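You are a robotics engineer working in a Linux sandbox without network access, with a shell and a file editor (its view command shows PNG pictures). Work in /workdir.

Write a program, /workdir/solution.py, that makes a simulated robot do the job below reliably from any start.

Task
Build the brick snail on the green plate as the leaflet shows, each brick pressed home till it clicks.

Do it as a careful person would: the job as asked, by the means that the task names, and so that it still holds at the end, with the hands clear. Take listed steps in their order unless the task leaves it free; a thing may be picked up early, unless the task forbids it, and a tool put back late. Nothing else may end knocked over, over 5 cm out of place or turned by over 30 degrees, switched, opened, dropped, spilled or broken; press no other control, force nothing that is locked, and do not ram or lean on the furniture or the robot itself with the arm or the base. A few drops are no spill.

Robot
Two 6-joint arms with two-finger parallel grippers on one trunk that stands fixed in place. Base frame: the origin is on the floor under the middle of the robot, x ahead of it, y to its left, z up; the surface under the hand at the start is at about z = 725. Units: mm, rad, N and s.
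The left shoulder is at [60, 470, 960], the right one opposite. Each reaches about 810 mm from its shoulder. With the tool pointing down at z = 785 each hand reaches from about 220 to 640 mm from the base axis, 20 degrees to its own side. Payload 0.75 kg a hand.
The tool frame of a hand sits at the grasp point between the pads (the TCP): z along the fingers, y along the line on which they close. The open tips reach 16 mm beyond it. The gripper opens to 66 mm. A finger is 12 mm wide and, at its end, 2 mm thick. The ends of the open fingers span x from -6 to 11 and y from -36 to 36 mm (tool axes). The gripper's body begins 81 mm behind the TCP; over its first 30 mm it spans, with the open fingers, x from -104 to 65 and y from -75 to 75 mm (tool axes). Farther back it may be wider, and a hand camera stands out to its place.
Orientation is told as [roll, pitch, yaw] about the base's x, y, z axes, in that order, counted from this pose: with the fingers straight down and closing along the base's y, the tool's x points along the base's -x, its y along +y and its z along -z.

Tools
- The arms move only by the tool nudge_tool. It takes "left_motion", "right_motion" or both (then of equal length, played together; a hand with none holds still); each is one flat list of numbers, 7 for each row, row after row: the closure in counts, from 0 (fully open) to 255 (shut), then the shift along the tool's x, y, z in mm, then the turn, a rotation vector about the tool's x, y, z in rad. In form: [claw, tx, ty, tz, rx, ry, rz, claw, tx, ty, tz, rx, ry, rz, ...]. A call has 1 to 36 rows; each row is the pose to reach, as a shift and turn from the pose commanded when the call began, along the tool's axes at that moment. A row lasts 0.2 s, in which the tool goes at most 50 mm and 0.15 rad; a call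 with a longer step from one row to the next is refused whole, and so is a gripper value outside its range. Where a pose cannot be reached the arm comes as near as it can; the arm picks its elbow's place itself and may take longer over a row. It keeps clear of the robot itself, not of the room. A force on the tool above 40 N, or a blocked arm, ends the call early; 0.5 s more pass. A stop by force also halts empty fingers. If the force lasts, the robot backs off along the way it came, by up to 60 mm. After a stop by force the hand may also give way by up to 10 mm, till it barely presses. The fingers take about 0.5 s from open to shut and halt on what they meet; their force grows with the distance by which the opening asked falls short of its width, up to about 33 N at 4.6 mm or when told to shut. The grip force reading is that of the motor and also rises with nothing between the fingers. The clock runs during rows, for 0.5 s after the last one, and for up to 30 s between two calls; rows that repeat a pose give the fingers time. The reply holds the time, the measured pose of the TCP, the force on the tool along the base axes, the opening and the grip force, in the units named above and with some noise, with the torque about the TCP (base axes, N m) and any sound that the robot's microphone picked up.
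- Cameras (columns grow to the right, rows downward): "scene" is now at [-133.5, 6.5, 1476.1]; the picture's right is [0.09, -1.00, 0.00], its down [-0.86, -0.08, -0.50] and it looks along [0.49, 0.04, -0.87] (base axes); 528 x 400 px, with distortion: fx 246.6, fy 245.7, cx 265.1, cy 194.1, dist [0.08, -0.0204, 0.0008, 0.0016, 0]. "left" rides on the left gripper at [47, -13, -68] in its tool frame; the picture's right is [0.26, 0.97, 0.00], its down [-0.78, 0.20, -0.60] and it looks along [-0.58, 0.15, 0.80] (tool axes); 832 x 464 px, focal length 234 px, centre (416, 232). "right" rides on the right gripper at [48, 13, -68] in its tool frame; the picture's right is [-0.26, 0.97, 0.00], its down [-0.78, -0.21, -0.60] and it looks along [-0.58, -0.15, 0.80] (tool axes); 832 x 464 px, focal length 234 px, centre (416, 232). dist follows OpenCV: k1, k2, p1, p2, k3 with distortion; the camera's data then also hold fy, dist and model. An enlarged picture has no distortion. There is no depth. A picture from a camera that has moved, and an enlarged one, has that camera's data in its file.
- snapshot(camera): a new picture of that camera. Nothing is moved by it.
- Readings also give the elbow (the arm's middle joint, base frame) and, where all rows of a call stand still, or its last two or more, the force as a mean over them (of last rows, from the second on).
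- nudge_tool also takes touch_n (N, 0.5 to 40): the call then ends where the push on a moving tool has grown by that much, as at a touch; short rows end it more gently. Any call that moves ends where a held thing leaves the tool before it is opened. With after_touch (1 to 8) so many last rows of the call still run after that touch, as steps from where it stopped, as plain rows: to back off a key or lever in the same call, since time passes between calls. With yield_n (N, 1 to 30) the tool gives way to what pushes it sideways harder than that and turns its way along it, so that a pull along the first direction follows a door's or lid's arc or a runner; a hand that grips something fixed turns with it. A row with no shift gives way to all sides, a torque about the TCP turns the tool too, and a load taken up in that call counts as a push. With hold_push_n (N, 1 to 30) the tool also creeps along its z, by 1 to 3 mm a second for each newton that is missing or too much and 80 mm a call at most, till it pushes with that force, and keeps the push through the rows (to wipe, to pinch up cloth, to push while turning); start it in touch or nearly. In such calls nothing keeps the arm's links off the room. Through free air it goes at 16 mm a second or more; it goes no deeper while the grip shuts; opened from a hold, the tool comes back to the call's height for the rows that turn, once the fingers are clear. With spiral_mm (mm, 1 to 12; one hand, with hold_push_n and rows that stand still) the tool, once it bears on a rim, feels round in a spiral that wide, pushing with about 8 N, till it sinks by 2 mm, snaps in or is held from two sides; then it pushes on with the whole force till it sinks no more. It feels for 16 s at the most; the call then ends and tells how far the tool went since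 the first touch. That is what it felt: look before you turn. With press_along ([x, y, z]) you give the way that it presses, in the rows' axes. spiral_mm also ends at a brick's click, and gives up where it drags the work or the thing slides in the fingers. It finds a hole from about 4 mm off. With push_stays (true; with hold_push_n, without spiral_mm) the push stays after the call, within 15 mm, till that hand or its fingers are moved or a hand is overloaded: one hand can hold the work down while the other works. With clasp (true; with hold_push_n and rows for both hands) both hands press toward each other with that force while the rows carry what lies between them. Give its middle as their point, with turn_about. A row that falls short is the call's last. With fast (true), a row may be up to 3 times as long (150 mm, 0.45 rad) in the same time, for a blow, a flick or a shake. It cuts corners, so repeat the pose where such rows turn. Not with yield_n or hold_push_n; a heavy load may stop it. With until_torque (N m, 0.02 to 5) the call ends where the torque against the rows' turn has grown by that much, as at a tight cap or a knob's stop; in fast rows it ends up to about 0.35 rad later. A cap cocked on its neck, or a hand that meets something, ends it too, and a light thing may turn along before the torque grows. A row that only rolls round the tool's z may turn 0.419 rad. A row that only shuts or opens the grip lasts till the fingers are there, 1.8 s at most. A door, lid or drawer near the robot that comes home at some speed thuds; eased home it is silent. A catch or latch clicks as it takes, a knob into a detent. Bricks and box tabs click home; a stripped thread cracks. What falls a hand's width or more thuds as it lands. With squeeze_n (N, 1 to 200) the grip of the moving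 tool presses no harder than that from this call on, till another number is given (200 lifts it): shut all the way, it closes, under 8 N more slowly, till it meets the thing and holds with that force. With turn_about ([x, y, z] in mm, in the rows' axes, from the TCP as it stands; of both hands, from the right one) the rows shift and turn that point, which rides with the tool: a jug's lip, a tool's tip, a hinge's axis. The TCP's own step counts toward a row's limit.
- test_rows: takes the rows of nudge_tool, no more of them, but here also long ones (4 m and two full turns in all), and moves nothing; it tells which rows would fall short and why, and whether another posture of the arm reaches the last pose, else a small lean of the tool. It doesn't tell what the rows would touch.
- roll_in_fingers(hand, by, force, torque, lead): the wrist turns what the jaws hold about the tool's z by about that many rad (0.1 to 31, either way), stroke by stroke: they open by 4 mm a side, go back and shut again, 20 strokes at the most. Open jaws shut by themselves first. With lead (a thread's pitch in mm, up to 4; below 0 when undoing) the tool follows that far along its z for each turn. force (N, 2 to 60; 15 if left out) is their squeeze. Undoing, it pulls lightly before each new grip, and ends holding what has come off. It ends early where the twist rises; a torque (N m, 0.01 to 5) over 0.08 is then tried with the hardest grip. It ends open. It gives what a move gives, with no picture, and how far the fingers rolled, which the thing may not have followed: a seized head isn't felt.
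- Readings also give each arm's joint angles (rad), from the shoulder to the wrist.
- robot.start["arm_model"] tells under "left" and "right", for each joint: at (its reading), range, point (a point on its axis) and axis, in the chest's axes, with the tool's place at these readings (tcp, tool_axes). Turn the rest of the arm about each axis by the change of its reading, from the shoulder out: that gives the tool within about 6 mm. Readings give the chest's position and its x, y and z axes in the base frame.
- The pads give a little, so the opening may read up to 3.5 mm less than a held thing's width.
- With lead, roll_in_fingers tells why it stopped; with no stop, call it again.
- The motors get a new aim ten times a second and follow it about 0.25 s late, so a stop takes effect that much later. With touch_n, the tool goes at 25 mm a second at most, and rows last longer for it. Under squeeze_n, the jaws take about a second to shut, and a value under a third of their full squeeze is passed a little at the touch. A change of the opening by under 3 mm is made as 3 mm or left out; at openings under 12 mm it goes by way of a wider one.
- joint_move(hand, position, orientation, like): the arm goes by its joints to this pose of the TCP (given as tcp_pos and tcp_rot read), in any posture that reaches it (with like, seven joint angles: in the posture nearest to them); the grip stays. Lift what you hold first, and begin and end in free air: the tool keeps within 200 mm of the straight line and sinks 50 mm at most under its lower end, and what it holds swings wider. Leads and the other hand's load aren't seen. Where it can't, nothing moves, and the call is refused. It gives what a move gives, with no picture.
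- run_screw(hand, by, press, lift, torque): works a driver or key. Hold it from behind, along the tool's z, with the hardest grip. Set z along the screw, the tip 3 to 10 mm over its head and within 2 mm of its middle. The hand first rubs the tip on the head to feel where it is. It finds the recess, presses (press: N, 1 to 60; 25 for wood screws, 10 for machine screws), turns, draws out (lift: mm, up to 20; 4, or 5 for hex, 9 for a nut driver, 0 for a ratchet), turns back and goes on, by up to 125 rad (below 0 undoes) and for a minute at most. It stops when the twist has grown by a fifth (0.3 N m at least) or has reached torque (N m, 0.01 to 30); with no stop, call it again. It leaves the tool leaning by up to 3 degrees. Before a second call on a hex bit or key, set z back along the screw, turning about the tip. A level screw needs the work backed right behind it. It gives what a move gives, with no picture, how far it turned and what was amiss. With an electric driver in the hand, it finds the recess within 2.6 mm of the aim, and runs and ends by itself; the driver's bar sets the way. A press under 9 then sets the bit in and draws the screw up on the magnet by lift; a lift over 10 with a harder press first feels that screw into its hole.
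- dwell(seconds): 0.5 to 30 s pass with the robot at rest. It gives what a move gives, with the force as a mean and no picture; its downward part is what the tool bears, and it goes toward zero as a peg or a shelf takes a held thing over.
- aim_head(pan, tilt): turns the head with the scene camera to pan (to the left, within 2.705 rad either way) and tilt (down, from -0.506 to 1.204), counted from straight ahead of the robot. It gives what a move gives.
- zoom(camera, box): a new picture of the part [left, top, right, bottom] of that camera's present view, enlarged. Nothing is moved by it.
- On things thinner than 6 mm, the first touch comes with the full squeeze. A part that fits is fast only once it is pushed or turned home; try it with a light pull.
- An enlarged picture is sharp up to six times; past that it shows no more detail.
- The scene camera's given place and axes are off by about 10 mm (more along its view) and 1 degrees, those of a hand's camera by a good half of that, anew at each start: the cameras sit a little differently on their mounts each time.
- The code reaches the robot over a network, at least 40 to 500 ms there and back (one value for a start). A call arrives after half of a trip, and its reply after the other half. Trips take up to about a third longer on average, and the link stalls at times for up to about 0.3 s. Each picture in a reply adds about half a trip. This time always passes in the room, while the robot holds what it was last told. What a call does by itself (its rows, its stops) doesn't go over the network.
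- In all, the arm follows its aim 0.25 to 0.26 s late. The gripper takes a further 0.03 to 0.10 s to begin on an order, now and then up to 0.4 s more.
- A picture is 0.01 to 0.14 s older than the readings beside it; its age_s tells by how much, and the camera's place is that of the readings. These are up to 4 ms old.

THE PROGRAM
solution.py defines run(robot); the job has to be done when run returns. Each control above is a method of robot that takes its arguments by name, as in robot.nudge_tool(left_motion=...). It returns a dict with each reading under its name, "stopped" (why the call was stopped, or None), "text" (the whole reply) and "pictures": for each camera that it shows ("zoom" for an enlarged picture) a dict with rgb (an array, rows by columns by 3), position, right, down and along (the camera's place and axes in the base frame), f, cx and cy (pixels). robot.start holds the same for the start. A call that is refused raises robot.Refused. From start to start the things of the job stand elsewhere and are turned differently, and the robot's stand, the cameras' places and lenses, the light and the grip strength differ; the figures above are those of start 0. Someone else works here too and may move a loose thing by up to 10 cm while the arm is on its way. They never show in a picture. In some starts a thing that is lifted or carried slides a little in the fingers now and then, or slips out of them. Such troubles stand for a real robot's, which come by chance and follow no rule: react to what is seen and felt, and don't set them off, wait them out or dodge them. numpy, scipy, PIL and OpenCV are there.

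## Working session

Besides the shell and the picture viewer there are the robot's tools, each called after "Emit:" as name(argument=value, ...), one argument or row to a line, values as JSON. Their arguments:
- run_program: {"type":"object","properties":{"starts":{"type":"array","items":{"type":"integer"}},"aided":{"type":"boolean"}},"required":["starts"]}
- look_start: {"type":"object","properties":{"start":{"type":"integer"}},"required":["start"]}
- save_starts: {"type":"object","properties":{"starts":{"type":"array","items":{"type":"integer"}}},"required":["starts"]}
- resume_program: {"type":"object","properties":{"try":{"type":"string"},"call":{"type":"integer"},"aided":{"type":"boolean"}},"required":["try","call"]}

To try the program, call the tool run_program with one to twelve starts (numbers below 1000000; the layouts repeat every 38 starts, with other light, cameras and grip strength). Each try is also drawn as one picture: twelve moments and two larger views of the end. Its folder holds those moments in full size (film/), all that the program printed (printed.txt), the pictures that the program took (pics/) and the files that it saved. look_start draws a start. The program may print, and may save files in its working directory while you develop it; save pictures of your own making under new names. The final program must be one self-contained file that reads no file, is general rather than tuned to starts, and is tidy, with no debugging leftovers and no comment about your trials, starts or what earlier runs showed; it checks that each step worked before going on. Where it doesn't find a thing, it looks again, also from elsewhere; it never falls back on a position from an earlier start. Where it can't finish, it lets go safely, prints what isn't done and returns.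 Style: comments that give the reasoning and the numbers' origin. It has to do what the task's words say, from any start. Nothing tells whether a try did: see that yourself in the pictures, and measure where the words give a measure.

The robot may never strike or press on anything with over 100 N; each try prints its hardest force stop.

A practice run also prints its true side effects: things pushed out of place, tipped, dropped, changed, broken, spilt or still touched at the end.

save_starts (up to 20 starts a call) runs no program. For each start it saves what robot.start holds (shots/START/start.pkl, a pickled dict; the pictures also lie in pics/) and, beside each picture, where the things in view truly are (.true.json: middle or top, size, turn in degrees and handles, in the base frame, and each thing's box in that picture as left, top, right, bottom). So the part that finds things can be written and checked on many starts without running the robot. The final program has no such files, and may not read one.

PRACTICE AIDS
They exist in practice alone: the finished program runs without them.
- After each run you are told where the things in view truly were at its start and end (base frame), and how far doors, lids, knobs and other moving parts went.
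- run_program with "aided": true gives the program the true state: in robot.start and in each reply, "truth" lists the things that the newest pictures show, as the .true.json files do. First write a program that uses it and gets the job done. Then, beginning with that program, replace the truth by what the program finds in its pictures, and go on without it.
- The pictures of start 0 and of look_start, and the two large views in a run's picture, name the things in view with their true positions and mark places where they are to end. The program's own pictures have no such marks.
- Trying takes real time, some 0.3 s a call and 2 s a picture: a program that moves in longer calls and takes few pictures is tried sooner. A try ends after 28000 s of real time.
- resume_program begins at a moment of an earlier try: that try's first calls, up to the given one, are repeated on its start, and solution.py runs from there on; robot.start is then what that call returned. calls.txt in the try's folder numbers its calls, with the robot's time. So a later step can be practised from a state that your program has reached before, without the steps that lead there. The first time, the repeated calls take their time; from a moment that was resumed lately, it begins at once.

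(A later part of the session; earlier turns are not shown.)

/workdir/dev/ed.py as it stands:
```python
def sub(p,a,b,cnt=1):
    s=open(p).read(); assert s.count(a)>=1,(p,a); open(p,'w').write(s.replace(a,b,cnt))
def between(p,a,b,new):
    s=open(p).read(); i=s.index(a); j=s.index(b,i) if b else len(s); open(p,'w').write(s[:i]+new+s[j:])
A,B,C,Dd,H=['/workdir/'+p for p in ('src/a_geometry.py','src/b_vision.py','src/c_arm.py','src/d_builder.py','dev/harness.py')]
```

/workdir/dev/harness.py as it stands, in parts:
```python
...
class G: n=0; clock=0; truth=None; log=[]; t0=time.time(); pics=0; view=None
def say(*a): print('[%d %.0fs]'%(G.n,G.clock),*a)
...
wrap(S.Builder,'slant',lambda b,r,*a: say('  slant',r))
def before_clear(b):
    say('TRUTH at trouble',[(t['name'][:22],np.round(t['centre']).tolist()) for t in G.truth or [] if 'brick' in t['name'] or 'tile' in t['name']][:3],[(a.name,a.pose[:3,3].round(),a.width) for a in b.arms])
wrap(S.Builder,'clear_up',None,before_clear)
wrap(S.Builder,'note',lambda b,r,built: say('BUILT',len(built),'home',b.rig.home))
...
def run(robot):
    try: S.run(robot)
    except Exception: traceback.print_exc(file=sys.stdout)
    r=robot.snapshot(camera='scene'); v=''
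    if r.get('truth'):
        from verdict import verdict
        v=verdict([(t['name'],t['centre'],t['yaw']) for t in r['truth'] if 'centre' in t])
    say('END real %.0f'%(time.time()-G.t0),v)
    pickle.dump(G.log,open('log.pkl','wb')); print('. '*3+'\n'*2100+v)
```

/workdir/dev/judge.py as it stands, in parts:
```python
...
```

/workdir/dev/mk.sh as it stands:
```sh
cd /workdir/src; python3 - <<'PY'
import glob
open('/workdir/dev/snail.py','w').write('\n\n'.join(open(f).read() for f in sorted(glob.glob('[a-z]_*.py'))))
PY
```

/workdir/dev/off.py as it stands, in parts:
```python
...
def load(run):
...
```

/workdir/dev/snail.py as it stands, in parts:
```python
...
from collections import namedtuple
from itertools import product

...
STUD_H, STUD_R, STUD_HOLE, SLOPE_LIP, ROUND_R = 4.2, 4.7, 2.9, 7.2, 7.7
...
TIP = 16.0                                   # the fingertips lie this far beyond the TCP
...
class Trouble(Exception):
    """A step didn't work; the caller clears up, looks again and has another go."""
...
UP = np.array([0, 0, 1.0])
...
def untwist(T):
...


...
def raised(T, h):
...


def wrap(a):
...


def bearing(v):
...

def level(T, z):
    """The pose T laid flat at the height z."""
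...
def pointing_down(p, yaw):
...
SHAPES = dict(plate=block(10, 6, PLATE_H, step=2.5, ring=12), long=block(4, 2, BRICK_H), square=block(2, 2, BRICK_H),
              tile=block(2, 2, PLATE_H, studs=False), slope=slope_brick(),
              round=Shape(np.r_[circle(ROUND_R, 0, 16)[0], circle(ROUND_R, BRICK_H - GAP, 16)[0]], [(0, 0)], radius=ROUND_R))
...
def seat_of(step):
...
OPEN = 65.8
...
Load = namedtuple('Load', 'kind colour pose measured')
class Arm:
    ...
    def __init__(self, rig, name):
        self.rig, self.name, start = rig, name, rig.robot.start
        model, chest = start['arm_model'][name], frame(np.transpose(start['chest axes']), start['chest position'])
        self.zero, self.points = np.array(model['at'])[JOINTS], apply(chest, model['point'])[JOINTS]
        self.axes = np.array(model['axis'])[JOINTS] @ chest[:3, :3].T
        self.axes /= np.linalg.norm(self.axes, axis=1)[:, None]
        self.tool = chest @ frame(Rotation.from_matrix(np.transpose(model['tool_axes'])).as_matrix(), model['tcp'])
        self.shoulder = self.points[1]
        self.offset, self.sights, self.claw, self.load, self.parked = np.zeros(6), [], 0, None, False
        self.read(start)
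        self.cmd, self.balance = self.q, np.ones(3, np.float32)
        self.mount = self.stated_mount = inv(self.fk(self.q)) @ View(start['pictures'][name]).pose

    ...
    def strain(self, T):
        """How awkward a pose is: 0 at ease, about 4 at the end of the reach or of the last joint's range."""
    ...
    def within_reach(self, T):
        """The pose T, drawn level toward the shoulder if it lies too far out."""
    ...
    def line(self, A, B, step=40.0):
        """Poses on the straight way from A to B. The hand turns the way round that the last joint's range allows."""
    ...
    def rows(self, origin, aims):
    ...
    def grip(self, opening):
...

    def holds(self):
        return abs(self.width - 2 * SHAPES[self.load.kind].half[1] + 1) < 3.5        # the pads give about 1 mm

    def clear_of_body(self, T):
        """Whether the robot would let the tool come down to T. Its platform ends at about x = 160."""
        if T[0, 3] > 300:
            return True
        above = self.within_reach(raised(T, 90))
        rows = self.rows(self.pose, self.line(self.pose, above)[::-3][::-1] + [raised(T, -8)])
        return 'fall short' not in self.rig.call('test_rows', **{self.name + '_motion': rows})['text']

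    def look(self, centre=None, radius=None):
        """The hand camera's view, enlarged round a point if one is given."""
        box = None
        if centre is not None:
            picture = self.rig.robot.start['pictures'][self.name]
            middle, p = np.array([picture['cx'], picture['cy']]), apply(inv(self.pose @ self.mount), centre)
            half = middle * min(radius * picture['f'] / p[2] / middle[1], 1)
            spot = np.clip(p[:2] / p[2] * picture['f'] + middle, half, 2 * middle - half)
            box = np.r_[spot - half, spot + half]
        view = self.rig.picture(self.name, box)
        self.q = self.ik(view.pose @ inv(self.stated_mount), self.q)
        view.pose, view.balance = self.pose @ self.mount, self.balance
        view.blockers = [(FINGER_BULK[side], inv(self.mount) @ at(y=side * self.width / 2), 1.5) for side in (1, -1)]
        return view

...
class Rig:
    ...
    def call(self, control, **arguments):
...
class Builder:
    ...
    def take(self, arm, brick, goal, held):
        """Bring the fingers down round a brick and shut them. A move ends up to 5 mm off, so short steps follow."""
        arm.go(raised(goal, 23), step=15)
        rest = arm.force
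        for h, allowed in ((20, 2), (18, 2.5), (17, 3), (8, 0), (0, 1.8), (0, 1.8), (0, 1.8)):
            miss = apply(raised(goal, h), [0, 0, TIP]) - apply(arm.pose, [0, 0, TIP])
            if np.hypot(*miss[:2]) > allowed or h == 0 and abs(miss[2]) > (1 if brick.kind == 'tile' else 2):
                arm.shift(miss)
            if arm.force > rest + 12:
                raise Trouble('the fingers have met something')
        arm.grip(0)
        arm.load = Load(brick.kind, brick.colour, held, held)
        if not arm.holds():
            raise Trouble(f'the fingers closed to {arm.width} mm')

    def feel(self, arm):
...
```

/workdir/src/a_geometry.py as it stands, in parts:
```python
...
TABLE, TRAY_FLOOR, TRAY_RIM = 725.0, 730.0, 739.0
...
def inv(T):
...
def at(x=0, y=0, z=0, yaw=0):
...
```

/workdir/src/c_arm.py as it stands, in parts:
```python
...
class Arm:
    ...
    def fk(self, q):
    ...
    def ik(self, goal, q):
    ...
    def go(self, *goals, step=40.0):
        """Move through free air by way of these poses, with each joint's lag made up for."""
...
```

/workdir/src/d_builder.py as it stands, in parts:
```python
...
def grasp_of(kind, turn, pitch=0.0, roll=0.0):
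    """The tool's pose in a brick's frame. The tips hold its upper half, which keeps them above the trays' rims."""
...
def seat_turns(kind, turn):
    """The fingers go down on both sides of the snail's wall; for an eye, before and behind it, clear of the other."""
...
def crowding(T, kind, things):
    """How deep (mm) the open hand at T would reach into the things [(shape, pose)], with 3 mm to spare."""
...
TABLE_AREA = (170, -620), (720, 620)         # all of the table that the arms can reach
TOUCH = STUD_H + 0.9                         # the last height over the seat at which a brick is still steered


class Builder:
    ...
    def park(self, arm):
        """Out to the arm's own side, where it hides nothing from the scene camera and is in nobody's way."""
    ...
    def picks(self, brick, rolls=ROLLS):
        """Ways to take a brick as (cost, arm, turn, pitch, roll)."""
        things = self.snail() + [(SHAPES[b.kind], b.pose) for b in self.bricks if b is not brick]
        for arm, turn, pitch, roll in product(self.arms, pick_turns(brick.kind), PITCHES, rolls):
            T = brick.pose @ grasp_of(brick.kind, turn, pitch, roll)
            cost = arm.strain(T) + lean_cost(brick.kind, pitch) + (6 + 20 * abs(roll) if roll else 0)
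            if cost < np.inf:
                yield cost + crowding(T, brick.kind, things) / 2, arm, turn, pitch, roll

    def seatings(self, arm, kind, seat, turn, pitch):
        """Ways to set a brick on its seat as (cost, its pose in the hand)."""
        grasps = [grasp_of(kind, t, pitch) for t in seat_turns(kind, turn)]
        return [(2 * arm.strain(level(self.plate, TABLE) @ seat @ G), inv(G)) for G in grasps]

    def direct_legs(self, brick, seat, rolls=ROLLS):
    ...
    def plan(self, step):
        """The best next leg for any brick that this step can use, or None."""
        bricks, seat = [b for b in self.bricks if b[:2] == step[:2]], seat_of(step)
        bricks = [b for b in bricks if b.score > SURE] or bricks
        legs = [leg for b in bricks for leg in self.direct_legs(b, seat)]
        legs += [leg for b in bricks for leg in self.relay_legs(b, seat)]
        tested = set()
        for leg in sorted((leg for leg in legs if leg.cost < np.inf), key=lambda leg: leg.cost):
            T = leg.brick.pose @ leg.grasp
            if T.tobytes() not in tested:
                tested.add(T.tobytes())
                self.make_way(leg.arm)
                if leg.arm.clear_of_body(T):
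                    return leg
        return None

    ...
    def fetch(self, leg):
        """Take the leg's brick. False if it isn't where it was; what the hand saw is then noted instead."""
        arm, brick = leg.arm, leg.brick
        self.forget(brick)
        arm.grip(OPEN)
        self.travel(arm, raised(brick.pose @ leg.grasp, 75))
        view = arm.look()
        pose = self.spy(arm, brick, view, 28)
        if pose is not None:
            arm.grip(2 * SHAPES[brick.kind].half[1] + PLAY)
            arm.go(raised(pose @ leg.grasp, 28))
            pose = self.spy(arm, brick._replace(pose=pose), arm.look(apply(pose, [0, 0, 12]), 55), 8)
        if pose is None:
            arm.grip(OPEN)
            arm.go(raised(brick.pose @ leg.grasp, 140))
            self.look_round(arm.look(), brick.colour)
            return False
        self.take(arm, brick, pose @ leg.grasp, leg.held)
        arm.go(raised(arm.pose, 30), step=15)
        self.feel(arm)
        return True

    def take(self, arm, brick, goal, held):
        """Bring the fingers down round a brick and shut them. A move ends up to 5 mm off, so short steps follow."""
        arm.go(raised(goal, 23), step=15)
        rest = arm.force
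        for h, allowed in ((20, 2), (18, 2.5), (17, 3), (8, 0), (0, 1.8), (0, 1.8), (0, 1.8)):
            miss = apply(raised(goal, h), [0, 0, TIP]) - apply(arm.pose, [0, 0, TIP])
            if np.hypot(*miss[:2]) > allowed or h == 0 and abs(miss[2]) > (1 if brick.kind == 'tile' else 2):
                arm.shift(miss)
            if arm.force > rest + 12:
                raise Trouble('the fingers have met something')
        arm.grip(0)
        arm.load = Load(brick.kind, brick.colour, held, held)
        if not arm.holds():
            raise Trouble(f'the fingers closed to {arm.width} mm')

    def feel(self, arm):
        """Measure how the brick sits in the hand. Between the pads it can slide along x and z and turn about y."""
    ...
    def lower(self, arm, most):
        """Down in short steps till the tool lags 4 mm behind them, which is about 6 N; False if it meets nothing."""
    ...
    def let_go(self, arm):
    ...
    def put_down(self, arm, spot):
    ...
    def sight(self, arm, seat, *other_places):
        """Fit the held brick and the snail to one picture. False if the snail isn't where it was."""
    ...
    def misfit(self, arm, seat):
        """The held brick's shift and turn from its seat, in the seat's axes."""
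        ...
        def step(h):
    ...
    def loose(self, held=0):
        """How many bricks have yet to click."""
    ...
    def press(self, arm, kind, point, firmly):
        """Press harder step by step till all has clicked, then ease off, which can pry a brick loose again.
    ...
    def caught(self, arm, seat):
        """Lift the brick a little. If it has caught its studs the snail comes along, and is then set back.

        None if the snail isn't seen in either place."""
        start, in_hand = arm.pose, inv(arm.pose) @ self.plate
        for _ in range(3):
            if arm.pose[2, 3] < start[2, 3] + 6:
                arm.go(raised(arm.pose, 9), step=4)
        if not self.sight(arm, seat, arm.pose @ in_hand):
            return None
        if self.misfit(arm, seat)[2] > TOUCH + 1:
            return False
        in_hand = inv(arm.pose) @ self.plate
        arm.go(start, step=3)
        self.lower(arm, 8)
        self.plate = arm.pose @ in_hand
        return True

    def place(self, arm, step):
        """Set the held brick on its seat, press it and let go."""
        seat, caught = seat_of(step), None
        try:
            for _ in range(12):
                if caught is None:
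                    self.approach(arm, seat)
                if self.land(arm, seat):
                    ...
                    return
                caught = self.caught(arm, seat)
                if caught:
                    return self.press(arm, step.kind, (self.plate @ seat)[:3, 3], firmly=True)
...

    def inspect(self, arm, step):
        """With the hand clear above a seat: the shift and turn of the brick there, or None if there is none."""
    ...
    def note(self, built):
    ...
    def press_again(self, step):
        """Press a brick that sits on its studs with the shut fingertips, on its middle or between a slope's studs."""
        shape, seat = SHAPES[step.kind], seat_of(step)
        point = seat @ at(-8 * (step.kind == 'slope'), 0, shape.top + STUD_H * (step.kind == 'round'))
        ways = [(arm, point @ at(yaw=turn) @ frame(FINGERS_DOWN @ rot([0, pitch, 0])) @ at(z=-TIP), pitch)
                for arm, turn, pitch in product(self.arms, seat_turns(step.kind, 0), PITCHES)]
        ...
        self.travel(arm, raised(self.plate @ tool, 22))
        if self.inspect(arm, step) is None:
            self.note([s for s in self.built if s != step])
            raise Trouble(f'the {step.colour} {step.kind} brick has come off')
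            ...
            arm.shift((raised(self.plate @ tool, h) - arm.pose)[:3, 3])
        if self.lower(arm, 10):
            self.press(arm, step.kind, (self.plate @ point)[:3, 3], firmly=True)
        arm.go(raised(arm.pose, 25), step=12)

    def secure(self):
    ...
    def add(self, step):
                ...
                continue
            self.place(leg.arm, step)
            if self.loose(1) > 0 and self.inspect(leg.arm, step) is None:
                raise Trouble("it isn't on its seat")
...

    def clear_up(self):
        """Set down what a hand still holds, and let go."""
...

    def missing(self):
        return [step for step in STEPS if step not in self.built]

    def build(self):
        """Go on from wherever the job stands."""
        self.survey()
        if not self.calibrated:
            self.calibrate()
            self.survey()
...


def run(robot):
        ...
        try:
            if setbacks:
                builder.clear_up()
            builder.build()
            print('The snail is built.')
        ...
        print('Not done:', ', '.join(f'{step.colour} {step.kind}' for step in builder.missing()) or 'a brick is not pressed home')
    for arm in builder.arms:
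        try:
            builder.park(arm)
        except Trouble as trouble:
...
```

```bash
cd /workdir; python - <<'E'
import sys; sys.path.insert(0,'dev')
from ed import *
between(C,"    def clear_of_body(self, T):","    def look(self",'''    def clear_of_body(self, T, spare):
        """Whether the robot would let the tool come down to T, with so many mm to spare toward its platform."""
        if T[0, 3] > 310:                                         # the platform ends at about x = 160
            return True
        q, aims = self.q + self.offset, []
        for pose in self.line(self.pose, raised(T, 90))[::-3][::-1] + [T, at(-spare, 0, -spare) @ T]:
            q = self.ik(self.within_reach(pose), q)
            aims.append(self.fk(q - self.offset))
        reply = self.rig.call('test_rows', **{self.name + '_motion': self.rows(self.fk(self.cmd), aims)})
        return 'fall short' not in reply['text']

    def doubt(self, T):
        """The cost of a pose like those at which this arm has failed before."""
        return 8 * sum(np.linalg.norm(untwist(inv(failed) @ T) / [30, 30, 30, 0.15, 0.15, 0.3]) < 1 for failed in self.failures)

''')
sub(C,"""        self.offset, self.sights, self.claw, self.load, self.parked = np.zeros(6), [], 0, None, False
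""","""        self.offset, self.sights, self.failures = np.zeros(6), [], []
        self.claw, self.load, self.parked = 0, None, False
""")
sub(Dd,"""                yield cost + crowding(T, brick.kind, things) / 2, arm, turn, pitch, roll""",
"""                yield cost + crowding(T, brick.kind, things) / 2 + arm.doubt(T), arm, turn, pitch, roll""")
sub(Dd,"""        grasps = [grasp_of(kind, t, pitch) for t in seat_turns(kind, turn)]
        return [(2 * arm.strain(level(self.plate, TABLE) @ seat @ G), inv(G)) for G in grasps]
""","""        here, grasps = level(self.plate, TABLE) @ seat, [grasp_of(kind, t, pitch) for t in seat_turns(kind, turn)]
        return [(2 * arm.strain(here @ G) + arm.doubt(here @ G), inv(G)) for G in grasps]
""")
sub(Dd,"""                if leg.arm.clear_of_body(T):""","""                if leg.arm.clear_of_body(T, 10):""")
sub(Dd,"""        self.take(arm, brick, pose @ leg.grasp, leg.held)
        arm.go(raised(arm.pose, 30), step=15)
        self.feel(arm)
        return True
""","""        if not arm.clear_of_body(pose @ leg.grasp, 5):
            self.bricks.append(brick._replace(pose=pose))
            return False
        with arm.attempt(pose @ leg.grasp):
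            self.take(arm, brick, pose @ leg.grasp, leg.held)
        arm.go(raised(arm.pose, 30), step=15)
        self.feel(arm)
        return True
""")
sub(C,"""    def doubt(self, T):""","""    @contextmanager
    def attempt(self, T):
        try:
            yield
        except Trouble:
            self.failures.append(T)
            raise

    def doubt(self, T):""")
sub(A,"from itertools import product","from contextlib import contextmanager\nfrom itertools import product")
sub(Dd,"""                raise Trouble('the fingers have met something')
""","""                raise Trouble('the fingers have met something')
        if np.linalg.norm((goal - arm.pose)[:3, 3]) > 5.5:
            raise Trouble("the hand doesn't get to the brick")
""")
sub(Dd,"""                caught = self.caught(arm, seat)
                if caught:""","""                caught = self.caught(arm, seat)
                if caught:""")
sub(Dd,"""        start, in_hand = arm.pose, inv(arm.pose) @ self.plate
        for _ in range(3):""","""        if self.sight(arm, seat) and self.misfit(arm, seat)[2] < 1.5:            # no need: it is plainly down
            return True
        start, in_hand = arm.pose, inv(arm.pose) @ self.plate
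        for _ in range(3):""")
sub(Dd,"""            self.place(leg.arm, step)
""","""            with leg.arm.attempt(level(self.plate, TABLE) @ seat_of(step) @ inv(leg.held)):
                self.place(leg.arm, step)
""")
E
grep -n "def secure" -A 14 src/d_builder.py
```

```text
566:    def secure(self):
567-        """A pop doesn't tell which brick came loose, so the uppermost ones are pressed, the newest first."""
568-        def covers(a, b):
569-            return a.layer > b.layer and (np.abs([a.x - b.x, a.y - b.y]) < SHAPES[a.kind].half + SHAPES[b.kind].half).all()
570-
571-        uppermost = [b for b in self.built[::-1] if not any(covers(a, b) for a in self.built)]
572-        for step in uppermost[:1] + uppermost:
573-            if self.loose() > 0:
574-                self.press_again(step)
575-
576-    def add(self, step):
577-        """Bring a brick to its seat, by as many legs as that takes."""
578-        for _ in range(6):
579-            leg = self.plan(step)
580-            if leg is None:
```

```bash
cd /workdir; python - <<'E'
import sys; sys.path.insert(0,'dev')
from ed import *
sub(Dd,"""        for step in uppermost[:1] + uppermost:
            if self.loose() > 0:
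                self.press_again(step)
""","""        home = self.rig.home
        flush = [self.press_again(step) for step in uppermost[:1] + uppermost if self.loose() > 0]
        if all(flush) and self.rig.home == home:                 # nothing gave under the full force: a click went unheard
            self.rig.home = len(self.built)
""")
sub(Dd,'''        """Press a brick that sits on its studs with the shut fingertips, on its middle or between a slope's studs."""
''','''        """Press a brick that sits on its studs with the shut fingertips, on its middle or between a slope's studs.

        True if it was flush with its seat before and has had the full force."""
''')
sub(Dd,"""        if self.inspect(arm, step) is None:
            self.note([s""","""        misfit = self.inspect(arm, step)
        if misfit is None:
            self.note([s""")
sub(Dd,"""        if self.lower(arm, 10):
            self.press(arm, step.kind, (self.plate @ point)[:3, 3], firmly=True)
        arm.go(raised(arm.pose, 25), step=12)
""","""        touched = self.lower(arm, 10)
        if touched:
            self.press(arm, step.kind, (self.plate @ point)[:3, 3], firmly=True)
        arm.go(raised(arm.pose, 25), step=12)
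        return touched and misfit[2] < FLUSH
""")
sub(Dd,"""self.misfit(arm, seat)[2] < 1.5:            # no need: it is plainly down""","""self.misfit(arm, seat)[2] < FLUSH:""")
sub(Dd,"""TOUCH = STUD_H + 0.9                         # the last height over the seat at which a brick is still steered
""","""TOUCH = STUD_H + 0.9                         # the last height over the seat at which a brick is still steered
FLUSH = 1.6                                  # a brick stands 3.3 mm above its seat till it snaps down; half of that
""")
between(Dd,"    for arm in builder.arms:\n        try:\n            builder.park(arm)",None,'''    for arm, finish in product(builder.arms, (builder.unload, builder.park)):
        try:
            finish(arm)
        except Trouble as trouble:
            print(f'The {arm.name} hand is not clear: {trouble}')
''')
between(Dd,"    def clear_up(self):","    def missing(self):",'''    def unload(self, arm):
        """Set down what a hand still holds, and let go."""
        if arm.load and arm.holds():
            spots = self.spots(arm.load.kind, lambda p: arm.strain(pointing_down(p + TIP * UP, 0))
                               + np.linalg.norm(p - arm.pose[:3, 3]) / 50)
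            if not spots:
                raise Trouble('there is no room to put the brick down')
            self.put_down(arm, at(*spots[0], bearing((arm.pose @ arm.load.pose)[:, 0])))
        elif arm.claw:
            self.let_go(arm)
        arm.grip(OPEN)

''')
sub(Dd,"""            if setbacks:
                builder.clear_up()
            builder.build()""","""            builder.build()""")
sub(Dd,'''        """Go on from wherever the job stands."""
''','''        """Go on from wherever the job stands."""
        for arm in self.arms:
            self.unload(arm)
''')
sub(H,"""def before_clear(b):
    say(""","""def before_clear(b):
    if G.n: say(""")
sub(H,"wrap(S.Builder,'clear_up',None,before_clear)","wrap(S.Builder,'build',None,before_clear)")
sub(H,"[(t['name'][:22],np.round(t['centre']).tolist()) for t in G.truth or [] if 'brick' in t['name'] or 'tile' in t['name']][:3],","")
E
sh dev/mk.sh; python dev/names.py; tail -32 src/d_builder.py
```

```text
undefined side in top
longest line 149 lines 1473
            self.unload(arm)
        self.survey()
        if not self.calibrated:
            self.calibrate()
            self.survey()
            self.choose_head()
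            self.calibrated = True
        self.secure()
        while self.missing():
            self.add(self.missing()[0])
            self.secure()
        if self.loose() > 0:
            raise Trouble("a brick hasn't clicked")


def run(robot):
    builder, setbacks = Builder(robot), []
    while setbacks.count(len(builder.built)) < 5 and len(setbacks) < 25:
        try:
            builder.build()
            print('The snail is built.')
            break
        except Trouble as trouble:
            setbacks.append(len(builder.built))
            print(f'After {len(builder.built)} bricks: {trouble}')
    else:
        print('Not done:', ', '.join(f'{step.colour} {step.kind}' for step in builder.missing()) or 'a brick is not pressed home')
    for arm, finish in product(builder.arms, (builder.unload, builder.park)):
        try:
            finish(arm)
        except Trouble as trouble:
            print(f'The {arm.name} hand is not clear: {trouble}')
```

```bash
cd /workdir; python - <<'E'
import sys; sys.path.insert(0,'dev')
from ed import *
between(C,"    def holds(self):","    def clear_of_body","""    def holds(self):
        return self.width > 4                                     # even a single stud is 9 mm wide

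""")
sub(Dd,"""        arm.load = Load(brick.kind, brick.colour, held, held)
        if not arm.holds():
            raise Trouble(f'the fingers closed to {arm.width} mm')
""","""        if abs(arm.width - 2 * SHAPES[brick.kind].half[1] + 1) > 3.5:            # the pads give about 1 mm
            raise Trouble(f'the fingers closed to {arm.width} mm')
        arm.load = Load(brick.kind, brick.colour, held, held)
""")
sub(H,"print('. '*3+'\\n'*2100+v)","print(' '*2100+v)")
E
sh dev/mk.sh; python dev/names.py; tail -3 dev/harness.py
```

```text
undefined side in top
longest line 149 lines 1473
        v=verdict([(t['name'],t['centre'],t['yaw']) for t in r['truth'] if 'centre' in t])
    say('END real %.0f'%(time.time()-G.t0),v)
    pickle.dump(G.log,open('log.pkl','wb')); print(' '*2100+v)
```

Emit:
run_program(
  starts=[13,15,16,17,18,19,48,46],
  aided=true,
)

```text
start 13: the program ran to its end; ended at 642 s after 648 calls; force stops 0; side effects: none; picture: runs/015_start13/film.png
truly, at the start (base frame, mm): green base plate middle [382.0, -19.0, 730.0], turned -49.0 degrees; yellow two-by-four brick middle [256.0, -219.0, 742.0], turned -101.0 degrees; yellow two-by-four brick middle [361.0, 371.0, 737.0], turned -29.0 degrees; red two-by-four brick middle [405.0, 262.0, 742.0], turned 93.0 degrees; orange two-by-two sloped brick middle [302.0, -281.0, 742.0], turned -104.0 degrees; orange two-by-two sloped brick middle [388.0, 140.0, 742.0], turned -169.0 degrees; red two-by-two building tile middle [320.0, -217.0, 733.0], turned -102.0 degrees; yellow two-by-two brick middle [339.0, 182.0, 742.0], turned 94.0 degrees; yellow two-by-two brick middle [236.0, -297.0, 742.0], turned 76.0 degrees; black round brick middle [343.0, 227.0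, 742.0], turned 165.0 degrees; black round brick middle [261.0, 207.0, 742.0], turned -155.0 degrees; grey brick tray middle [320.0, -258.0, 732.0], turned -104.0 degrees; white brick tray middle [350.0, 215.0, 732.0], turned -90.0 degrees
truly, at the end (base frame, mm): green base plate middle [385.0, -18.0, 730.0], turned -51.0 degrees; yellow two-by-four brick middle [405.0, -43.0, 743.0], turned -51.0 degrees; yellow two-by-four brick middle [365.0, 7.0, 743.0], turned -51.0 degrees; red two-by-four brick middle [395.0, -31.0, 762.0], turned 129.0 degrees; orange two-by-two sloped brick middle [405.0, -43.0, 782.0], turned -51.0 degrees; orange two-by-two sloped brick middle [385.0, -18.0, 782.0], turned 129.0 degrees; red two-by-two building tile middle [395.0, -31.0, 792.0], turned -51.0 degrees; yellow two-by-two brick middle [355.0, 19.0, 762.0], turned 39.0 degrees; yellow two-by-two brick middle [355.0, 19.0, 781.0], turned 39.0 degrees; black round brick middle [356.0, 30.0, 801.0], turned 25.0 degrees; black round brick middle [344.0, 20.0, 801.0], turned 65.0 degrees; grey brick tray middle [319.0, -257.0, 732.0], turned -104.0 degrees; white brick tray middle [351.0, 214.0, 732.0], turned -90.0 degrees
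0.2 129.9] H [ 0.4  0.  23. ]
[640 630s]   LANDED True
[641 632s] TEXT ['heard: click']
[641 632s]      push 13 [ 0.03  0.59  0.41 -0.03 -0.67  0.  ] 12.7 14.3
[642 633s]      push 3 [ 0.11  0.52  0.51 -0.03 -0.67  0.  ] 3.6 14.3
[646 636s]   inspect 0.70 0.66 [-0.03  0.01 -0.4  -0.77 -0.37 -0.  ]
[646 636s] BUILT 10 home 10
The snail is built.
[647 641s] END real 1454 ALL TEN RIGHT
                                                                                                                                                                                                                                                                                                                                                                                                                                                                                                                                                                                                                                                                                                                                                                                                                                                                                                                                                                                                                                                                                                                                                                                                                                                                                                                                                                                                                                                                                                                                                                                                                                                                                                                                                                                                                                                                                                                                                                                                                                                                                              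                                                                                      ALL TEN RIGHT

start 15: the program ran to its end; ended at 670 s after 637 calls; force stops 0; side effects: none; picture: runs/015_start15/film.png
truly, at the start (base frame, mm): green base plate middle [436.0, 79.0, 730.0], turned 0.0 degrees; yellow two-by-four brick middle [314.0, -164.0, 742.0], turned -74.0 degrees; yellow two-by-four brick middle [374.0, 477.0, 737.0], turned 38.0 degrees; red two-by-four brick middle [446.0, 372.0, 742.0], turned 16.0 degrees; orange two-by-two sloped brick middle [384.0, -199.0, 742.0], turned -77.0 degrees; orange two-by-two sloped brick middle [537.0, 385.0, 737.0], turned 86.0 degrees; red two-by-two building tile middle [371.0, -133.0, 733.0], turned -76.0 degrees; yellow two-by-two brick middle [389.0, 282.0, 742.0], turned 94.0 degrees; yellow two-by-two brick middle [331.0, -242.0, 742.0], turned 102.0 degrees; black round brick middle [418.0, 321.0, 742.0], turned -102.0 degrees; black round brick middle [284.0, 482.0, 737.0], turned 141.0 degrees; grey brick tray middle [390.0, -170.0, 732.0], turned -77.0 degrees; white brick tray middle [400.0, 315.0, 732.0], turned -90.0 degrees
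truly, at the end (base frame, mm): green base plate middle [436.0, 81.0, 730.0], turned -1.0 degrees; yellow two-by-four brick middle [404.0, 81.0, 743.0], turned 179.0 degrees; yellow two-by-four brick middle [468.0, 81.0, 743.0], turned -1.0 degrees; red two-by-four brick middle [452.0, 81.0, 762.0], turned -1.0 degrees; orange two-by-two sloped brick middle [436.0, 81.0, 782.0], turned 179.0 degrees; orange two-by-two sloped brick middle [468.0, 81.0, 782.0], turned -1.0 degrees; red two-by-two building tile middle [452.0, 81.0, 792.0], turned -91.0 degrees; yellow two-by-two brick middle [388.0, 81.0, 762.0], turned 89.0 degrees; yellow two-by-two brick middle [388.0, 81.0, 782.0], turned 89.0 degrees; black round brick middle [380.0, 90.0, 801.0], turned 169.0 degrees; black round brick middle [380.0, 73.0, 801.0], turned 52.0 degrees; white brick tray middle [396.0, 315.0, 732.0], turned -90.0 degrees; grey brick tray middle [390.0, -170.0, 732.0], turned -77.0 degrees
.2 -179.7] H [ 0.7  0.1 24.7]
[625 654s]   LANDED True
[626 655s] TEXT ['heard: click']
[626 655s]      push 13 [-0.43  0.22 -0.93 -0.39 -0.   -0.  ] 12.7 14.6
[627 656s]      push 3 [-0.13  0.22 -0.83 -0.39 -0.   -0.  ] 4.9 14.6
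[631 660s]   inspect 0.70 0.75 [ 0.08 -0.01  0.33 -0.09  0.11  0.  ]
[631 660s] BUILT 10 home 10
The snail is built.
[636 670s] END real 1368 ALL TEN RIGHT
                                                                                                                                                                                                                                                                                                                                                                                                                                                                                                                                                                                                                                                                                                                                                                                                                                                                                                                                                                                                                                                                                                                                                                                                                                                                                                                                                                                                                                                                                                                                                                                                                                                                                                                                                                                                                                                                                                                                                                                                                                                                                                                                                                                    ALL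 TEN RIGHT

start 16: the program ran to its end; ended at 814 s after 598 calls; force stops 0; side effects: none; picture: runs/015_start16/film.png
truly, at the start (base frame, mm): green base plate middle [432.0, 72.0, 730.0], turned -123.0 degrees; yellow two-by-four brick middle [302.0, -144.0, 742.0], turned -83.0 degrees; yellow two-by-four brick middle [469.0, 367.0, 742.0], turned 128.0 degrees; red two-by-four brick middle [474.0, 460.0, 737.0], turned 64.0 degrees; orange two-by-two sloped brick middle [365.0, -189.0, 742.0], turned -86.0 degrees; orange two-by-two sloped brick middle [420.0, 231.0, 742.0], turned 179.0 degrees; red two-by-two building tile middle [362.0, -122.0, 733.0], turned -84.0 degrees; yellow two-by-two brick middle [389.0, 282.0, 742.0], turned 94.0 degrees; yellow two-by-two brick middle [307.0, -224.0, 742.0], turned 94.0 degrees; black round brick middle [320.0, 467.0, 737.0], turned -128.0 degrees; black round brick middle [405.0, 361.0, 742.0], turned -107.0 degrees; grey brick tray middle [375.0, -161.0, 732.0], turned -86.0 degrees; white brick tray middle [400.0, 315.0, 732.0], turned -90.0 degrees; brick snail leaflet middle [717.0, -17.0, 858.0], turned -96.0 degrees
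truly, at the end (base frame, mm): green base plate middle [422.0, 79.0, 730.0], turned -119.0 degrees; yellow two-by-four brick middle [438.0, 107.0, 743.0], turned -119.0 degrees; yellow two-by-four brick middle [407.0, 52.0, 743.0], turned -119.0 degrees; red two-by-four brick middle [415.0, 65.0, 762.0], turned 60.0 degrees; orange two-by-two sloped brick middle [422.0, 79.0, 782.0], turned 60.0 degrees; orange two-by-two sloped brick middle [407.0, 51.0, 782.0], turned -119.0 degrees; red two-by-two building tile middle [415.0, 65.0, 792.0], turned -30.0 degrees; yellow two-by-two brick middle [446.0, 121.0, 762.0], turned 151.0 degrees; yellow two-by-two brick middle [446.0, 121.0, 782.0], turned 151.0 degrees; black round brick middle [443.0, 132.0, 801.0], turned -156.0 degrees; black round brick middle [457.0, 124.0, 801.0], turned -137.0 degrees; white brick tray middle [401.0, 313.0, 732.0], turned -90.0 degrees; grey brick tray middle [376.0, -164.0, 732.0], turned -86.0 degrees
-0.   61.9] H [-3.9  0.1 23.4]
[586 796s]   LANDED True
[587 798s] TEXT ['heard: click']
[587 798s]      push 13 [ 0.07  0.35 -1.45  0.16 -0.43 -0.  ] 9.0 14.4
[588 799s]      push 3 [ 0.02 -0.05 -1.35  0.16 -0.55 -0.  ] 5.0 14.4
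[592 803s]   inspect 0.72 0.74 [ 0.04  0.06 -0.11 -0.61 -0.51  0.  ]
[592 803s] BUILT 10 home 10
The snail is built.
[597 813s] END real 1647 ALL TEN RIGHT
                                                                                                                                                                                                                                                                                                                                                                                                                                                                                                                                                                                                                                                                                                                                                                                                                                                                                                                                                                                                                                                                                                                                                                                                                                                                                                                                                                                                                                                                                                                                                                                                                                                                                                                                                                                                                                                                                                                                                                                                                                                                                                                                                                                    ALL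 TEN RIGHT

start 17: the program ran to its end; ended at 823 s after 652 calls; force stops 0; side effects: none; picture: runs/015_start17/film.png
truly, at the start (base frame, mm): green base plate middle [305.0, -28.0, 730.0], turned 20.0 degrees; yellow two-by-four brick middle [313.0, -250.0, 742.0], turned -79.0 degrees; yellow two-by-four brick middle [383.0, 392.0, 737.0], turned 151.0 degrees; red two-by-four brick middle [420.0, 292.0, 742.0], turned -175.0 degrees; orange two-by-two sloped brick middle [379.0, -291.0, 742.0], turned -82.0 degrees; orange two-by-two sloped brick middle [547.0, 217.0, 737.0], turned 102.0 degrees; red two-by-two building tile middle [372.0, -224.0, 733.0], turned -81.0 degrees; yellow two-by-two brick middle [389.0, 182.0, 742.0], turned 94.0 degrees; yellow two-by-two brick middle [323.0, -330.0, 742.0], turned 98.0 degrees; black round brick middle [368.0, 252.0, 742.0], turned 94.0 degrees; black round brick middle [493.0, 200.0, 742.0], turned -146.0 degrees; grey brick tray middle [388.0, -262.0, 732.0], turned -82.0 degrees; white brick tray middle [400.0, 215.0, 732.0], turned -90.0 degrees; brick snail leaflet middle [743.0, -54.0, 858.0], turned -85.0 degrees
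truly, at the end (base frame, mm): green base plate middle [301.0, -25.0, 730.0], turned 14.0 degrees; yellow two-by-four brick middle [332.0, -17.0, 743.0], turned -166.0 degrees; yellow two-by-four brick middle [270.0, -33.0, 743.0], turned 14.0 degrees; red two-by-four brick middle [316.0, -21.0, 762.0], turned 14.0 degrees; orange two-by-two sloped brick middle [332.0, -17.0, 782.0], turned 14.0 degrees; orange two-by-two sloped brick middle [301.0, -25.0, 782.0], turned -166.0 degrees; red two-by-two building tile middle [316.0, -21.0, 792.0], turned -76.0 degrees; yellow two-by-two brick middle [254.0, -37.0, 782.0], turned -76.0 degrees; yellow two-by-two brick middle [254.0, -37.0, 762.0], turned 104.0 degrees; black round brick middle [248.0, -46.0, 801.0], turned 20.0 degrees; black round brick middle [244.0, -31.0, 801.0], turned 138.0 degrees; grey brick tray middle [389.0, -268.0, 732.0], turned -82.0 degrees; white brick tray middle [403.0, 214.0, 732.0], turned -88.0 degrees
0.3 -165.9] H [-1.2  0.4 23.7]
[644 809s]   CAUGHT True
[645 812s] TEXT ['heard: click']
[645 812s]      push 13 [ 0.25 -1.05 -1.85  0.71  0.05  0.  ] 6.7 14.3
[646 813s]      push 3 [ 0.3  -1.08 -1.86  0.7   0.17  0.  ] 4.1 14.3
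[650 817s]   inspect 0.74 0.72 [ 0.04  0.02 -0.77 -0.24  0.15  0.  ]
[650 817s] BUILT 10 home 10
The snail is built.
[651 822s] END real 1784 ALL TEN RIGHT
                                                                                                                                                                                                                                                                                                                                                                                                                                                                                                                                                                                                                                                                                                                                                                                                                                                                                                                                                                                                                                                                                                                                                                                                                                                                                                                                                                                                                                                                                                                                                                                                                                                                                                                                                                                                                                                                                                                                                                                                                                                                                                                                                                                    ALL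 TEN RIGHT

start 18: the program ran to its end; ended at 749 s after 734 calls; force stops 0; side effects: none; picture: runs/015_start18/film.png
truly, at the start (base frame, mm): green base plate middle [376.0, -79.0, 730.0], turned -142.0 degrees; yellow two-by-four brick middle [325.0, -290.0, 742.0], turned -86.0 degrees; yellow two-by-four brick middle [393.0, 214.0, 742.0], turned -87.0 degrees; red two-by-four brick middle [454.0, 229.0, 742.0], turned 69.0 degrees; orange two-by-two sloped brick middle [386.0, -339.0, 742.0], turned -89.0 degrees; orange two-by-two sloped brick middle [448.0, 141.0, 742.0], turned -6.0 degrees; red two-by-two building tile middle [387.0, -272.0, 733.0], turned -88.0 degrees; yellow two-by-two brick middle [389.0, 132.0, 742.0], turned 94.0 degrees; yellow two-by-two brick middle [326.0, -371.0, 742.0], turned 91.0 degrees; black round brick middle [276.0, 256.0, 737.0], turned -30.0 degrees; black round brick middle [339.0, 344.0, 737.0], turned -154.0 degrees; grey brick tray middle [398.0, -312.0, 732.0], turned -89.0 degrees; white brick tray middle [400.0, 165.0, 732.0], turned -90.0 degrees; brick snail leaflet middle [712.0, -79.0, 858.0], turned -85.0 degrees
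truly, at the end (base frame, mm): green base plate middle [379.0, -87.0, 730.0], turned -143.0 degrees; yellow two-by-four brick middle [404.0, -67.0, 743.0], turned -143.0 degrees; yellow two-by-four brick middle [353.0, -106.0, 743.0], turned -143.0 degrees; red two-by-four brick middle [392.0, -77.0, 762.0], turned 37.0 degrees; orange two-by-two sloped brick middle [404.0, -67.0, 781.0], turned 37.0 degrees; orange two-by-two sloped brick middle [379.0, -87.0, 781.0], turned -143.0 degrees; red two-by-two building tile middle [392.0, -77.0, 792.0], turned -53.0 degrees; yellow two-by-two brick middle [341.0, -116.0, 782.0], turned 127.0 degrees; yellow two-by-two brick middle [341.0, -116.0, 762.0], turned 127.0 degrees; black round brick middle [330.0, -114.0, 801.0], turned -83.0 degrees; black round brick middle [339.0, -127.0, 801.0], turned 153.0 degrees; grey brick tray middle [398.0, -311.0, 732.0], turned -89.0 degrees; white brick tray middle [400.0, 165.0, 732.0], turned -90.0 degrees
 ['heard: click']
[722 734s]      push 13 [ 1.02 -0.09 -0.07  0.11 -0.08 -0.  ] 10.5 14.5
[723 735s]      push 3 [ 1.21 -0.02 -0.07  0.22 -0.2  -0.  ] 8.9 14.5
[724 736s]      push 3 [ 1.77 -0.03  0.04  0.22 -0.31 -0.  ] 1.9 14.5
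[728 740s]   inspect 0.80 0.80 [ 0.03 -0.02 -0.05  0.11  0.07 -0.  ]
[728 740s] BUILT 10 home 10
The snail is built.
[733 749s] END real 1534 ALL TEN RIGHT
                                                                                                                                                                                                                                                                                                                                                                                                                                                                                                                                                                                                                                                                                                                                                                                                                                                                                                                                                                                                                                                                                                                                                                                                                                                                                                                                                                                                                                                                                                                                                                                                                                                                                                                                                                                                                                                                                                                                                                                                                                                                                                                                                                                    ALL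 TEN RIGHT

start 19: the program ran to its end; ended at 759 s after 773 calls; force stops 0; side effects: none; picture: runs/015_start19/film.png
truly, at the start (base frame, mm): green base plate middle [389.0, 26.0, 730.0], turned -132.0 degrees; yellow two-by-four brick middle [336.0, -174.0, 742.0], turned -109.0 degrees; yellow two-by-four brick middle [325.0, 332.0, 742.0], turned 169.0 degrees; red two-by-four brick middle [418.0, 420.0, 737.0], turned -30.0 degrees; orange two-by-two sloped brick middle [373.0, -242.0, 742.0], turned -112.0 degrees; orange two-by-two sloped brick middle [618.0, 312.0, 737.0], turned -58.0 degrees; red two-by-two building tile middle [400.0, -181.0, 733.0], turned -111.0 degrees; yellow two-by-two brick middle [389.0, 232.0, 742.0], turned 94.0 degrees; yellow two-by-two brick middle [305.0, -249.0, 742.0], turned 68.0 degrees; black round brick middle [448.0, 292.0, 742.0], turned -117.0 degrees; black round brick middle [430.0, 252.0, 742.0], turned 48.0 degrees; grey brick tray middle [394.0, -222.0, 732.0], turned -112.0 degrees; white brick tray middle [400.0, 265.0, 732.0], turned -90.0 degrees
truly, at the end (base frame, mm): green base plate middle [393.0, 34.0, 730.0], turned -132.0 degrees; yellow two-by-four brick middle [372.0, 10.0, 743.0], turned -131.0 degrees; yellow two-by-four brick middle [414.0, 58.0, 743.0], turned 48.0 degrees; red two-by-four brick middle [404.0, 46.0, 762.0], turned -131.0 degrees; orange two-by-two sloped brick middle [393.0, 34.0, 781.0], turned -131.0 degrees; orange two-by-two sloped brick middle [414.0, 58.0, 782.0], turned 49.0 degrees; red two-by-two building tile middle [404.0, 46.0, 792.0], turned 49.0 degrees; yellow two-by-two brick middle [361.0, -2.0, 762.0], turned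 -42.0 degrees; yellow two-by-two brick middle [361.0, -2.0, 782.0], turned 48.0 degrees; black round brick middle [362.0, -13.0, 801.0], turned -159.0 degrees; black round brick middle [350.0, -2.0, 801.0], turned 6.0 degrees; white brick tray middle [400.0, 265.0, 732.0], turned -90.0 degrees; grey brick tray middle [401.0, -224.0, 732.0], turned -113.0 degrees
 3.92 -0.31  0.02 -0.  ] F -0.9 plate [ 405.    40.7  725.8   -0.3    0.4 -131.5] H [ 1.4 -0.  24.7]
[766 750s]   LANDED True
[767 751s] TEXT ['heard: click']
[767 751s]      push 13 [-0.58 -3.15  0.98 -0.97  0.24 -0.  ] 3.1 14.4
[771 755s]   inspect 0.73 0.72 [ 0.01  0.03  0.43 -0.96  0.25 -0.  ]
[771 755s] BUILT 10 home 10
The snail is built.
[772 759s] END real 1646 ALL TEN RIGHT
                                                                                                                                                                                                                                                                                                                                                                                                                                                                                                                                                                                                                                                                                                                                                                                                                                                                                                                                                                                                                                                                                                                                                                                                                                                                                                                                                                                                                                                                                                                                                                                                                                                                                                                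                                                                                                                                                                                                                                                                                                                                                                                                                                                                    ALL TEN RIGHT

start 48: the program ran to its end; ended at 643 s after 576 calls; force stops 0; side effects: none; picture: runs/015_start48/film.png
truly, at the start (base frame, mm): green base plate middle [354.0, 60.0, 730.0], turned -169.0 degrees; yellow two-by-four brick middle [285.0, -223.0, 742.0], turned -70.0 degrees; yellow two-by-four brick middle [393.0, 314.0, 742.0], turned -87.0 degrees; red two-by-four brick middle [465.0, 410.0, 737.0], turned 97.0 degrees; orange two-by-two sloped brick middle [357.0, -253.0, 742.0], turned -73.0 degrees; orange two-by-two sloped brick middle [475.0, 190.0, 742.0], turned -3.0 degrees; red two-by-two building tile middle [340.0, -188.0, 733.0], turned -72.0 degrees; yellow two-by-two brick middle [389.0, 232.0, 742.0], turned 94.0 degrees; yellow two-by-two brick middle [308.0, -300.0, 742.0], turned 107.0 degrees; black round brick middle [483.0, 313.0, 742.0], turned -50.0 degrees; black round brick middle [338.0, 275.0, 742.0], turned 157.0 degrees; grey brick tray middle [361.0, -224.0, 732.0], turned -73.0 degrees; white brick tray middle [400.0, 265.0, 732.0], turned -90.0 degrees; brick snail leaflet middle [761.0, -82.0, 858.0], turned -106.0 degrees
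truly, at the end (base frame, mm): green base plate middle [349.0, 70.0, 730.0], turned -172.0 degrees; yellow two-by-four brick middle [317.0, 65.0, 743.0], turned -172.0 degrees; yellow two-by-four brick middle [381.0, 74.0, 743.0], turned 8.0 degrees; red two-by-four brick middle [365.0, 72.0, 762.0], turned -171.0 degrees; orange two-by-two sloped brick middle [349.0, 70.0, 781.0], turned -172.0 degrees; orange two-by-two sloped brick middle [381.0, 74.0, 782.0], turned 9.0 degrees; red two-by-two building tile middle [365.0, 72.0, 792.0], turned 99.0 degrees; yellow two-by-two brick middle [302.0, 62.0, 762.0], turned -81.0 degrees; yellow two-by-two brick middle [302.0, 63.0, 782.0], turned -81.0 degrees; black round brick middle [292.0, 69.0, 801.0], turned -132.0 degrees; black round brick middle [295.0, 54.0, 801.0], turned 74.0 degrees; white brick tray middle [400.0, 265.0, 732.0], turned -90.0 degrees; grey brick tray middle [363.0, -228.0, 732.0], turned -73.0 degrees
 ['heard: click']
[568 634s]      push 13 [ 0.2   0.07 -0.61  0.23 -0.1  -0.  ] 12.5 14.6
[569 635s]      push 3 [ 0.27  0.11 -0.56  0.24  0.   -0.  ] 8.1 14.6
[570 636s]      push 3 [ 0.27  0.1  -0.66  0.24  0.   -0.  ] 5.0 14.6
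[574 639s]   inspect 0.68 0.79 [ 0.12 -0.03 -0.    0.13  0.19  0.  ]
[574 639s] BUILT 10 home 10
The snail is built.
[575 643s] END real 1319 ALL TEN RIGHT
                                                                                                                                                                                                                                                                                                                                                                                                                                                                                                                                                                                                                                                                                                                                                                                                                                                                                                                                                                                                                                                                                                                                                                                                                                                                                                                                                                                                                                                                                                                                                                                                                                                                                                                                                                                                                                                                                                                                                                                                                                                                                                                                                                                    ALL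 TEN RIGHT

start 46: the program ran to its end; ended at 659 s after 644 calls; force stops 0; side effects: none; picture: runs/015_start46/film.png
truly, at the start (base frame, mm): green base plate middle [404.0, -129.0, 730.0], turned -96.0 degrees; yellow two-by-four brick middle [328.0, -343.0, 742.0], turned -87.0 degrees; yellow two-by-four brick middle [480.0, 153.0, 742.0], turned 99.0 degrees; red two-by-four brick middle [405.0, 280.0, 737.0], turned 134.0 degrees; orange two-by-two sloped brick middle [388.0, -392.0, 742.0], turned -90.0 degrees; orange two-by-two sloped brick middle [553.0, 77.0, 737.0], turned 7.0 degrees; red two-by-two building tile middle [390.0, -325.0, 733.0], turned -89.0 degrees; yellow two-by-two brick middle [389.0, 82.0, 742.0], turned 94.0 degrees; yellow two-by-two brick middle [327.0, -423.0, 742.0], turned 90.0 degrees; black round brick middle [273.0, 228.0, 737.0], turned -47.0 degrees; black round brick middle [315.0, 279.0, 737.0], turned 175.0 degrees; white brick tray middle [400.0, 115.0, 732.0], turned -90.0 degrees; grey brick tray middle [400.0, -365.0, 732.0], turned -90.0 degrees
truly, at the end (base frame, mm): green base plate middle [398.0, -137.0, 730.0], turned -95.0 degrees; yellow two-by-four brick middle [395.0, -169.0, 743.0], turned -95.0 degrees; yellow two-by-four brick middle [401.0, -105.0, 743.0], turned 85.0 degrees; red two-by-four brick middle [397.0, -153.0, 762.0], turned 85.0 degrees; orange two-by-two sloped brick middle [396.0, -169.0, 782.0], turned -95.0 degrees; orange two-by-two sloped brick middle [398.0, -137.0, 782.0], turned 85.0 degrees; red two-by-two building tile middle [397.0, -153.0, 792.0], turned -5.0 degrees; yellow two-by-two brick middle [403.0, -89.0, 781.0], turned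 175.0 degrees; yellow two-by-two brick middle [403.0, -89.0, 762.0], turned 175.0 degrees; black round brick middle [395.0, -80.0, 801.0], turned -52.0 degrees; black round brick middle [411.0, -82.0, 801.0], turned 170.0 degrees; grey brick tray middle [400.0, -364.0, 732.0], turned -90.0 degrees
.1   85.3] H [-0.  -0.2 24. ]
[632 645s]   LANDED True
[633 647s] TEXT ['heard: click']
[633 647s]      push 13 [-0.45  0.31 -0.39 -0.03 -0.13 -0.  ] 16.5 14.3
[634 648s]      push 5 [-1.51  1.1  -0.19  0.2   0.04 -0.  ] 2.4 14.3
[638 651s]   inspect 0.82 0.73 [ 0.1   0.06  0.17 -0.78 -0.05  0.  ]
[638 651s] BUILT 10 home 10
The snail is built.
[643 659s] END real 1394 ALL TEN RIGHT
                                                                                                                                                                                                                                                                                                                                                                                                                                                                                                                                                                                                                                                                                                                                                                                                                                                                                                                                                                                                                                                                                                                                                                                                                                                                                                                                                                                                                                                                                                                                                                                                                                                                                                                                                                                  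                                                                                                                                                                                                                                                                                                                                                                                                  ALL TEN RIGHT
```

```bash
cd /workdir; python dev/judge.py 015; python dev/t24.py 014 015 2>&1 | cut -c1-400; cp dev/snail.py /workdir/dev/snail_v015.py
```

```text
== 015_start13 landed T/F/None [10, 12, 0] clicks 10 pops 0 again 0 relays 0 missed 1
    The snail is built.
    [647 641s] END real 1454 ALL TEN RIGHT
== 015_start15 landed T/F/None [10, 5, 0] clicks 10 pops 0 again 0 relays 5 missed 1
    After 3 bricks: the fingers have met something
    [186 207s] TRUTH at trouble [('left', array([540., 396., 758.]), 45.8), ('right', array([ 298., -469., 1001.]), 45.5)]
    The snail is built.
    [636 670s] END real 1368 ALL TEN RIGHT
== 015_start16 landed T/F/None [10, 3, 0] clicks 10 pops 0 again 0 relays 4 missed 0
    The snail is built.
    [597 813s] END real 1647 ALL TEN RIGHT
== 015_start17 landed T/F/None [9, 12, 0] clicks 11 pops 1 again 1 relays 0 missed 0
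    The snail is built.
    [651 822s] END real 1784 ALL TEN RIGHT
== 015_start18 landed T/F/None [11, 6, 0] clicks 10 pops 0 again 0 relays 8 missed 1
    The snail is built.
    [733 749s] END real 1534 ALL TEN RIGHT
== 015_start19 landed T/F/None [10, 19, 0] clicks 10 pops 0 again 0 relays 2 missed 0
    The snail is built.
    [772 759s] END real 1646 ALL TEN RIGHT
== 015_start46 landed T/F/None [12, 2, 0] clicks 10 pops 0 again 0 relays 7 missed 1
    The snail is built.
    [643 659s] END real 1394 ALL TEN RIGHT
== 015_start48 landed T/F/None [10, 6, 0] clicks 10 pops 0 again 0 relays 2 missed 0
    The snail is built.
    [575 643s] END real 1319 ALL TEN RIGHT
014_start1 [(170, 'slope', 4, [0.0, 0.0, -1.8, 0.0, -1.3, 0.1])]
014_start10 []
014_start11 []
014_start13 []
014_start2 []
014_start6 [(103, 'long', 4, [-0.4, 0.0, -4.7, 0.1, 0.6, -0.1]), (187, 'long', 4, [-0.5, -0.0, -6.1, 0.2, 0.0, -0.2]), (265, 'slope', 4, [0.6, 0.1, -3.2, 0.1, -1.1, 0.0])]
014_start7 []
014_start9 [(155, 'long', 4, [-0.2, 0.0, -4.0, 0.4, 0.0, 0.4])]
015_start13 []
015_start15 []
015_start16 [(153, 'long', 4, [0.2, -0.2, -6.5, 0.6, 0.6, 0.3]), (464, 'square', 4, [-0.1, -0.1, -4.2, 0.0, -0.2, 0.1])]
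015_start17 []
015_start18 [(356, 'slope', 15, [0.8, -0.1, -4.1, 0.0, -1.3, 0.1]), (392, 'tile', 4, [-0.5, -0.2, -2.9, 0.0, -0.1, -0.0])]
015_start19 [(390, 'slope', 15, [0.7, 0.1, -3.6, 0.2, -1.8, 0.1])]
015_start46 [(108, 'long', 4, [0.2, -0.2, -2.5, 0.1, 0.4, 0.0]), (212, 'slope', 4, [-0.6, -0.1, -2.9, -0.1, -0.4, -0.0])]
015_start48 []
```

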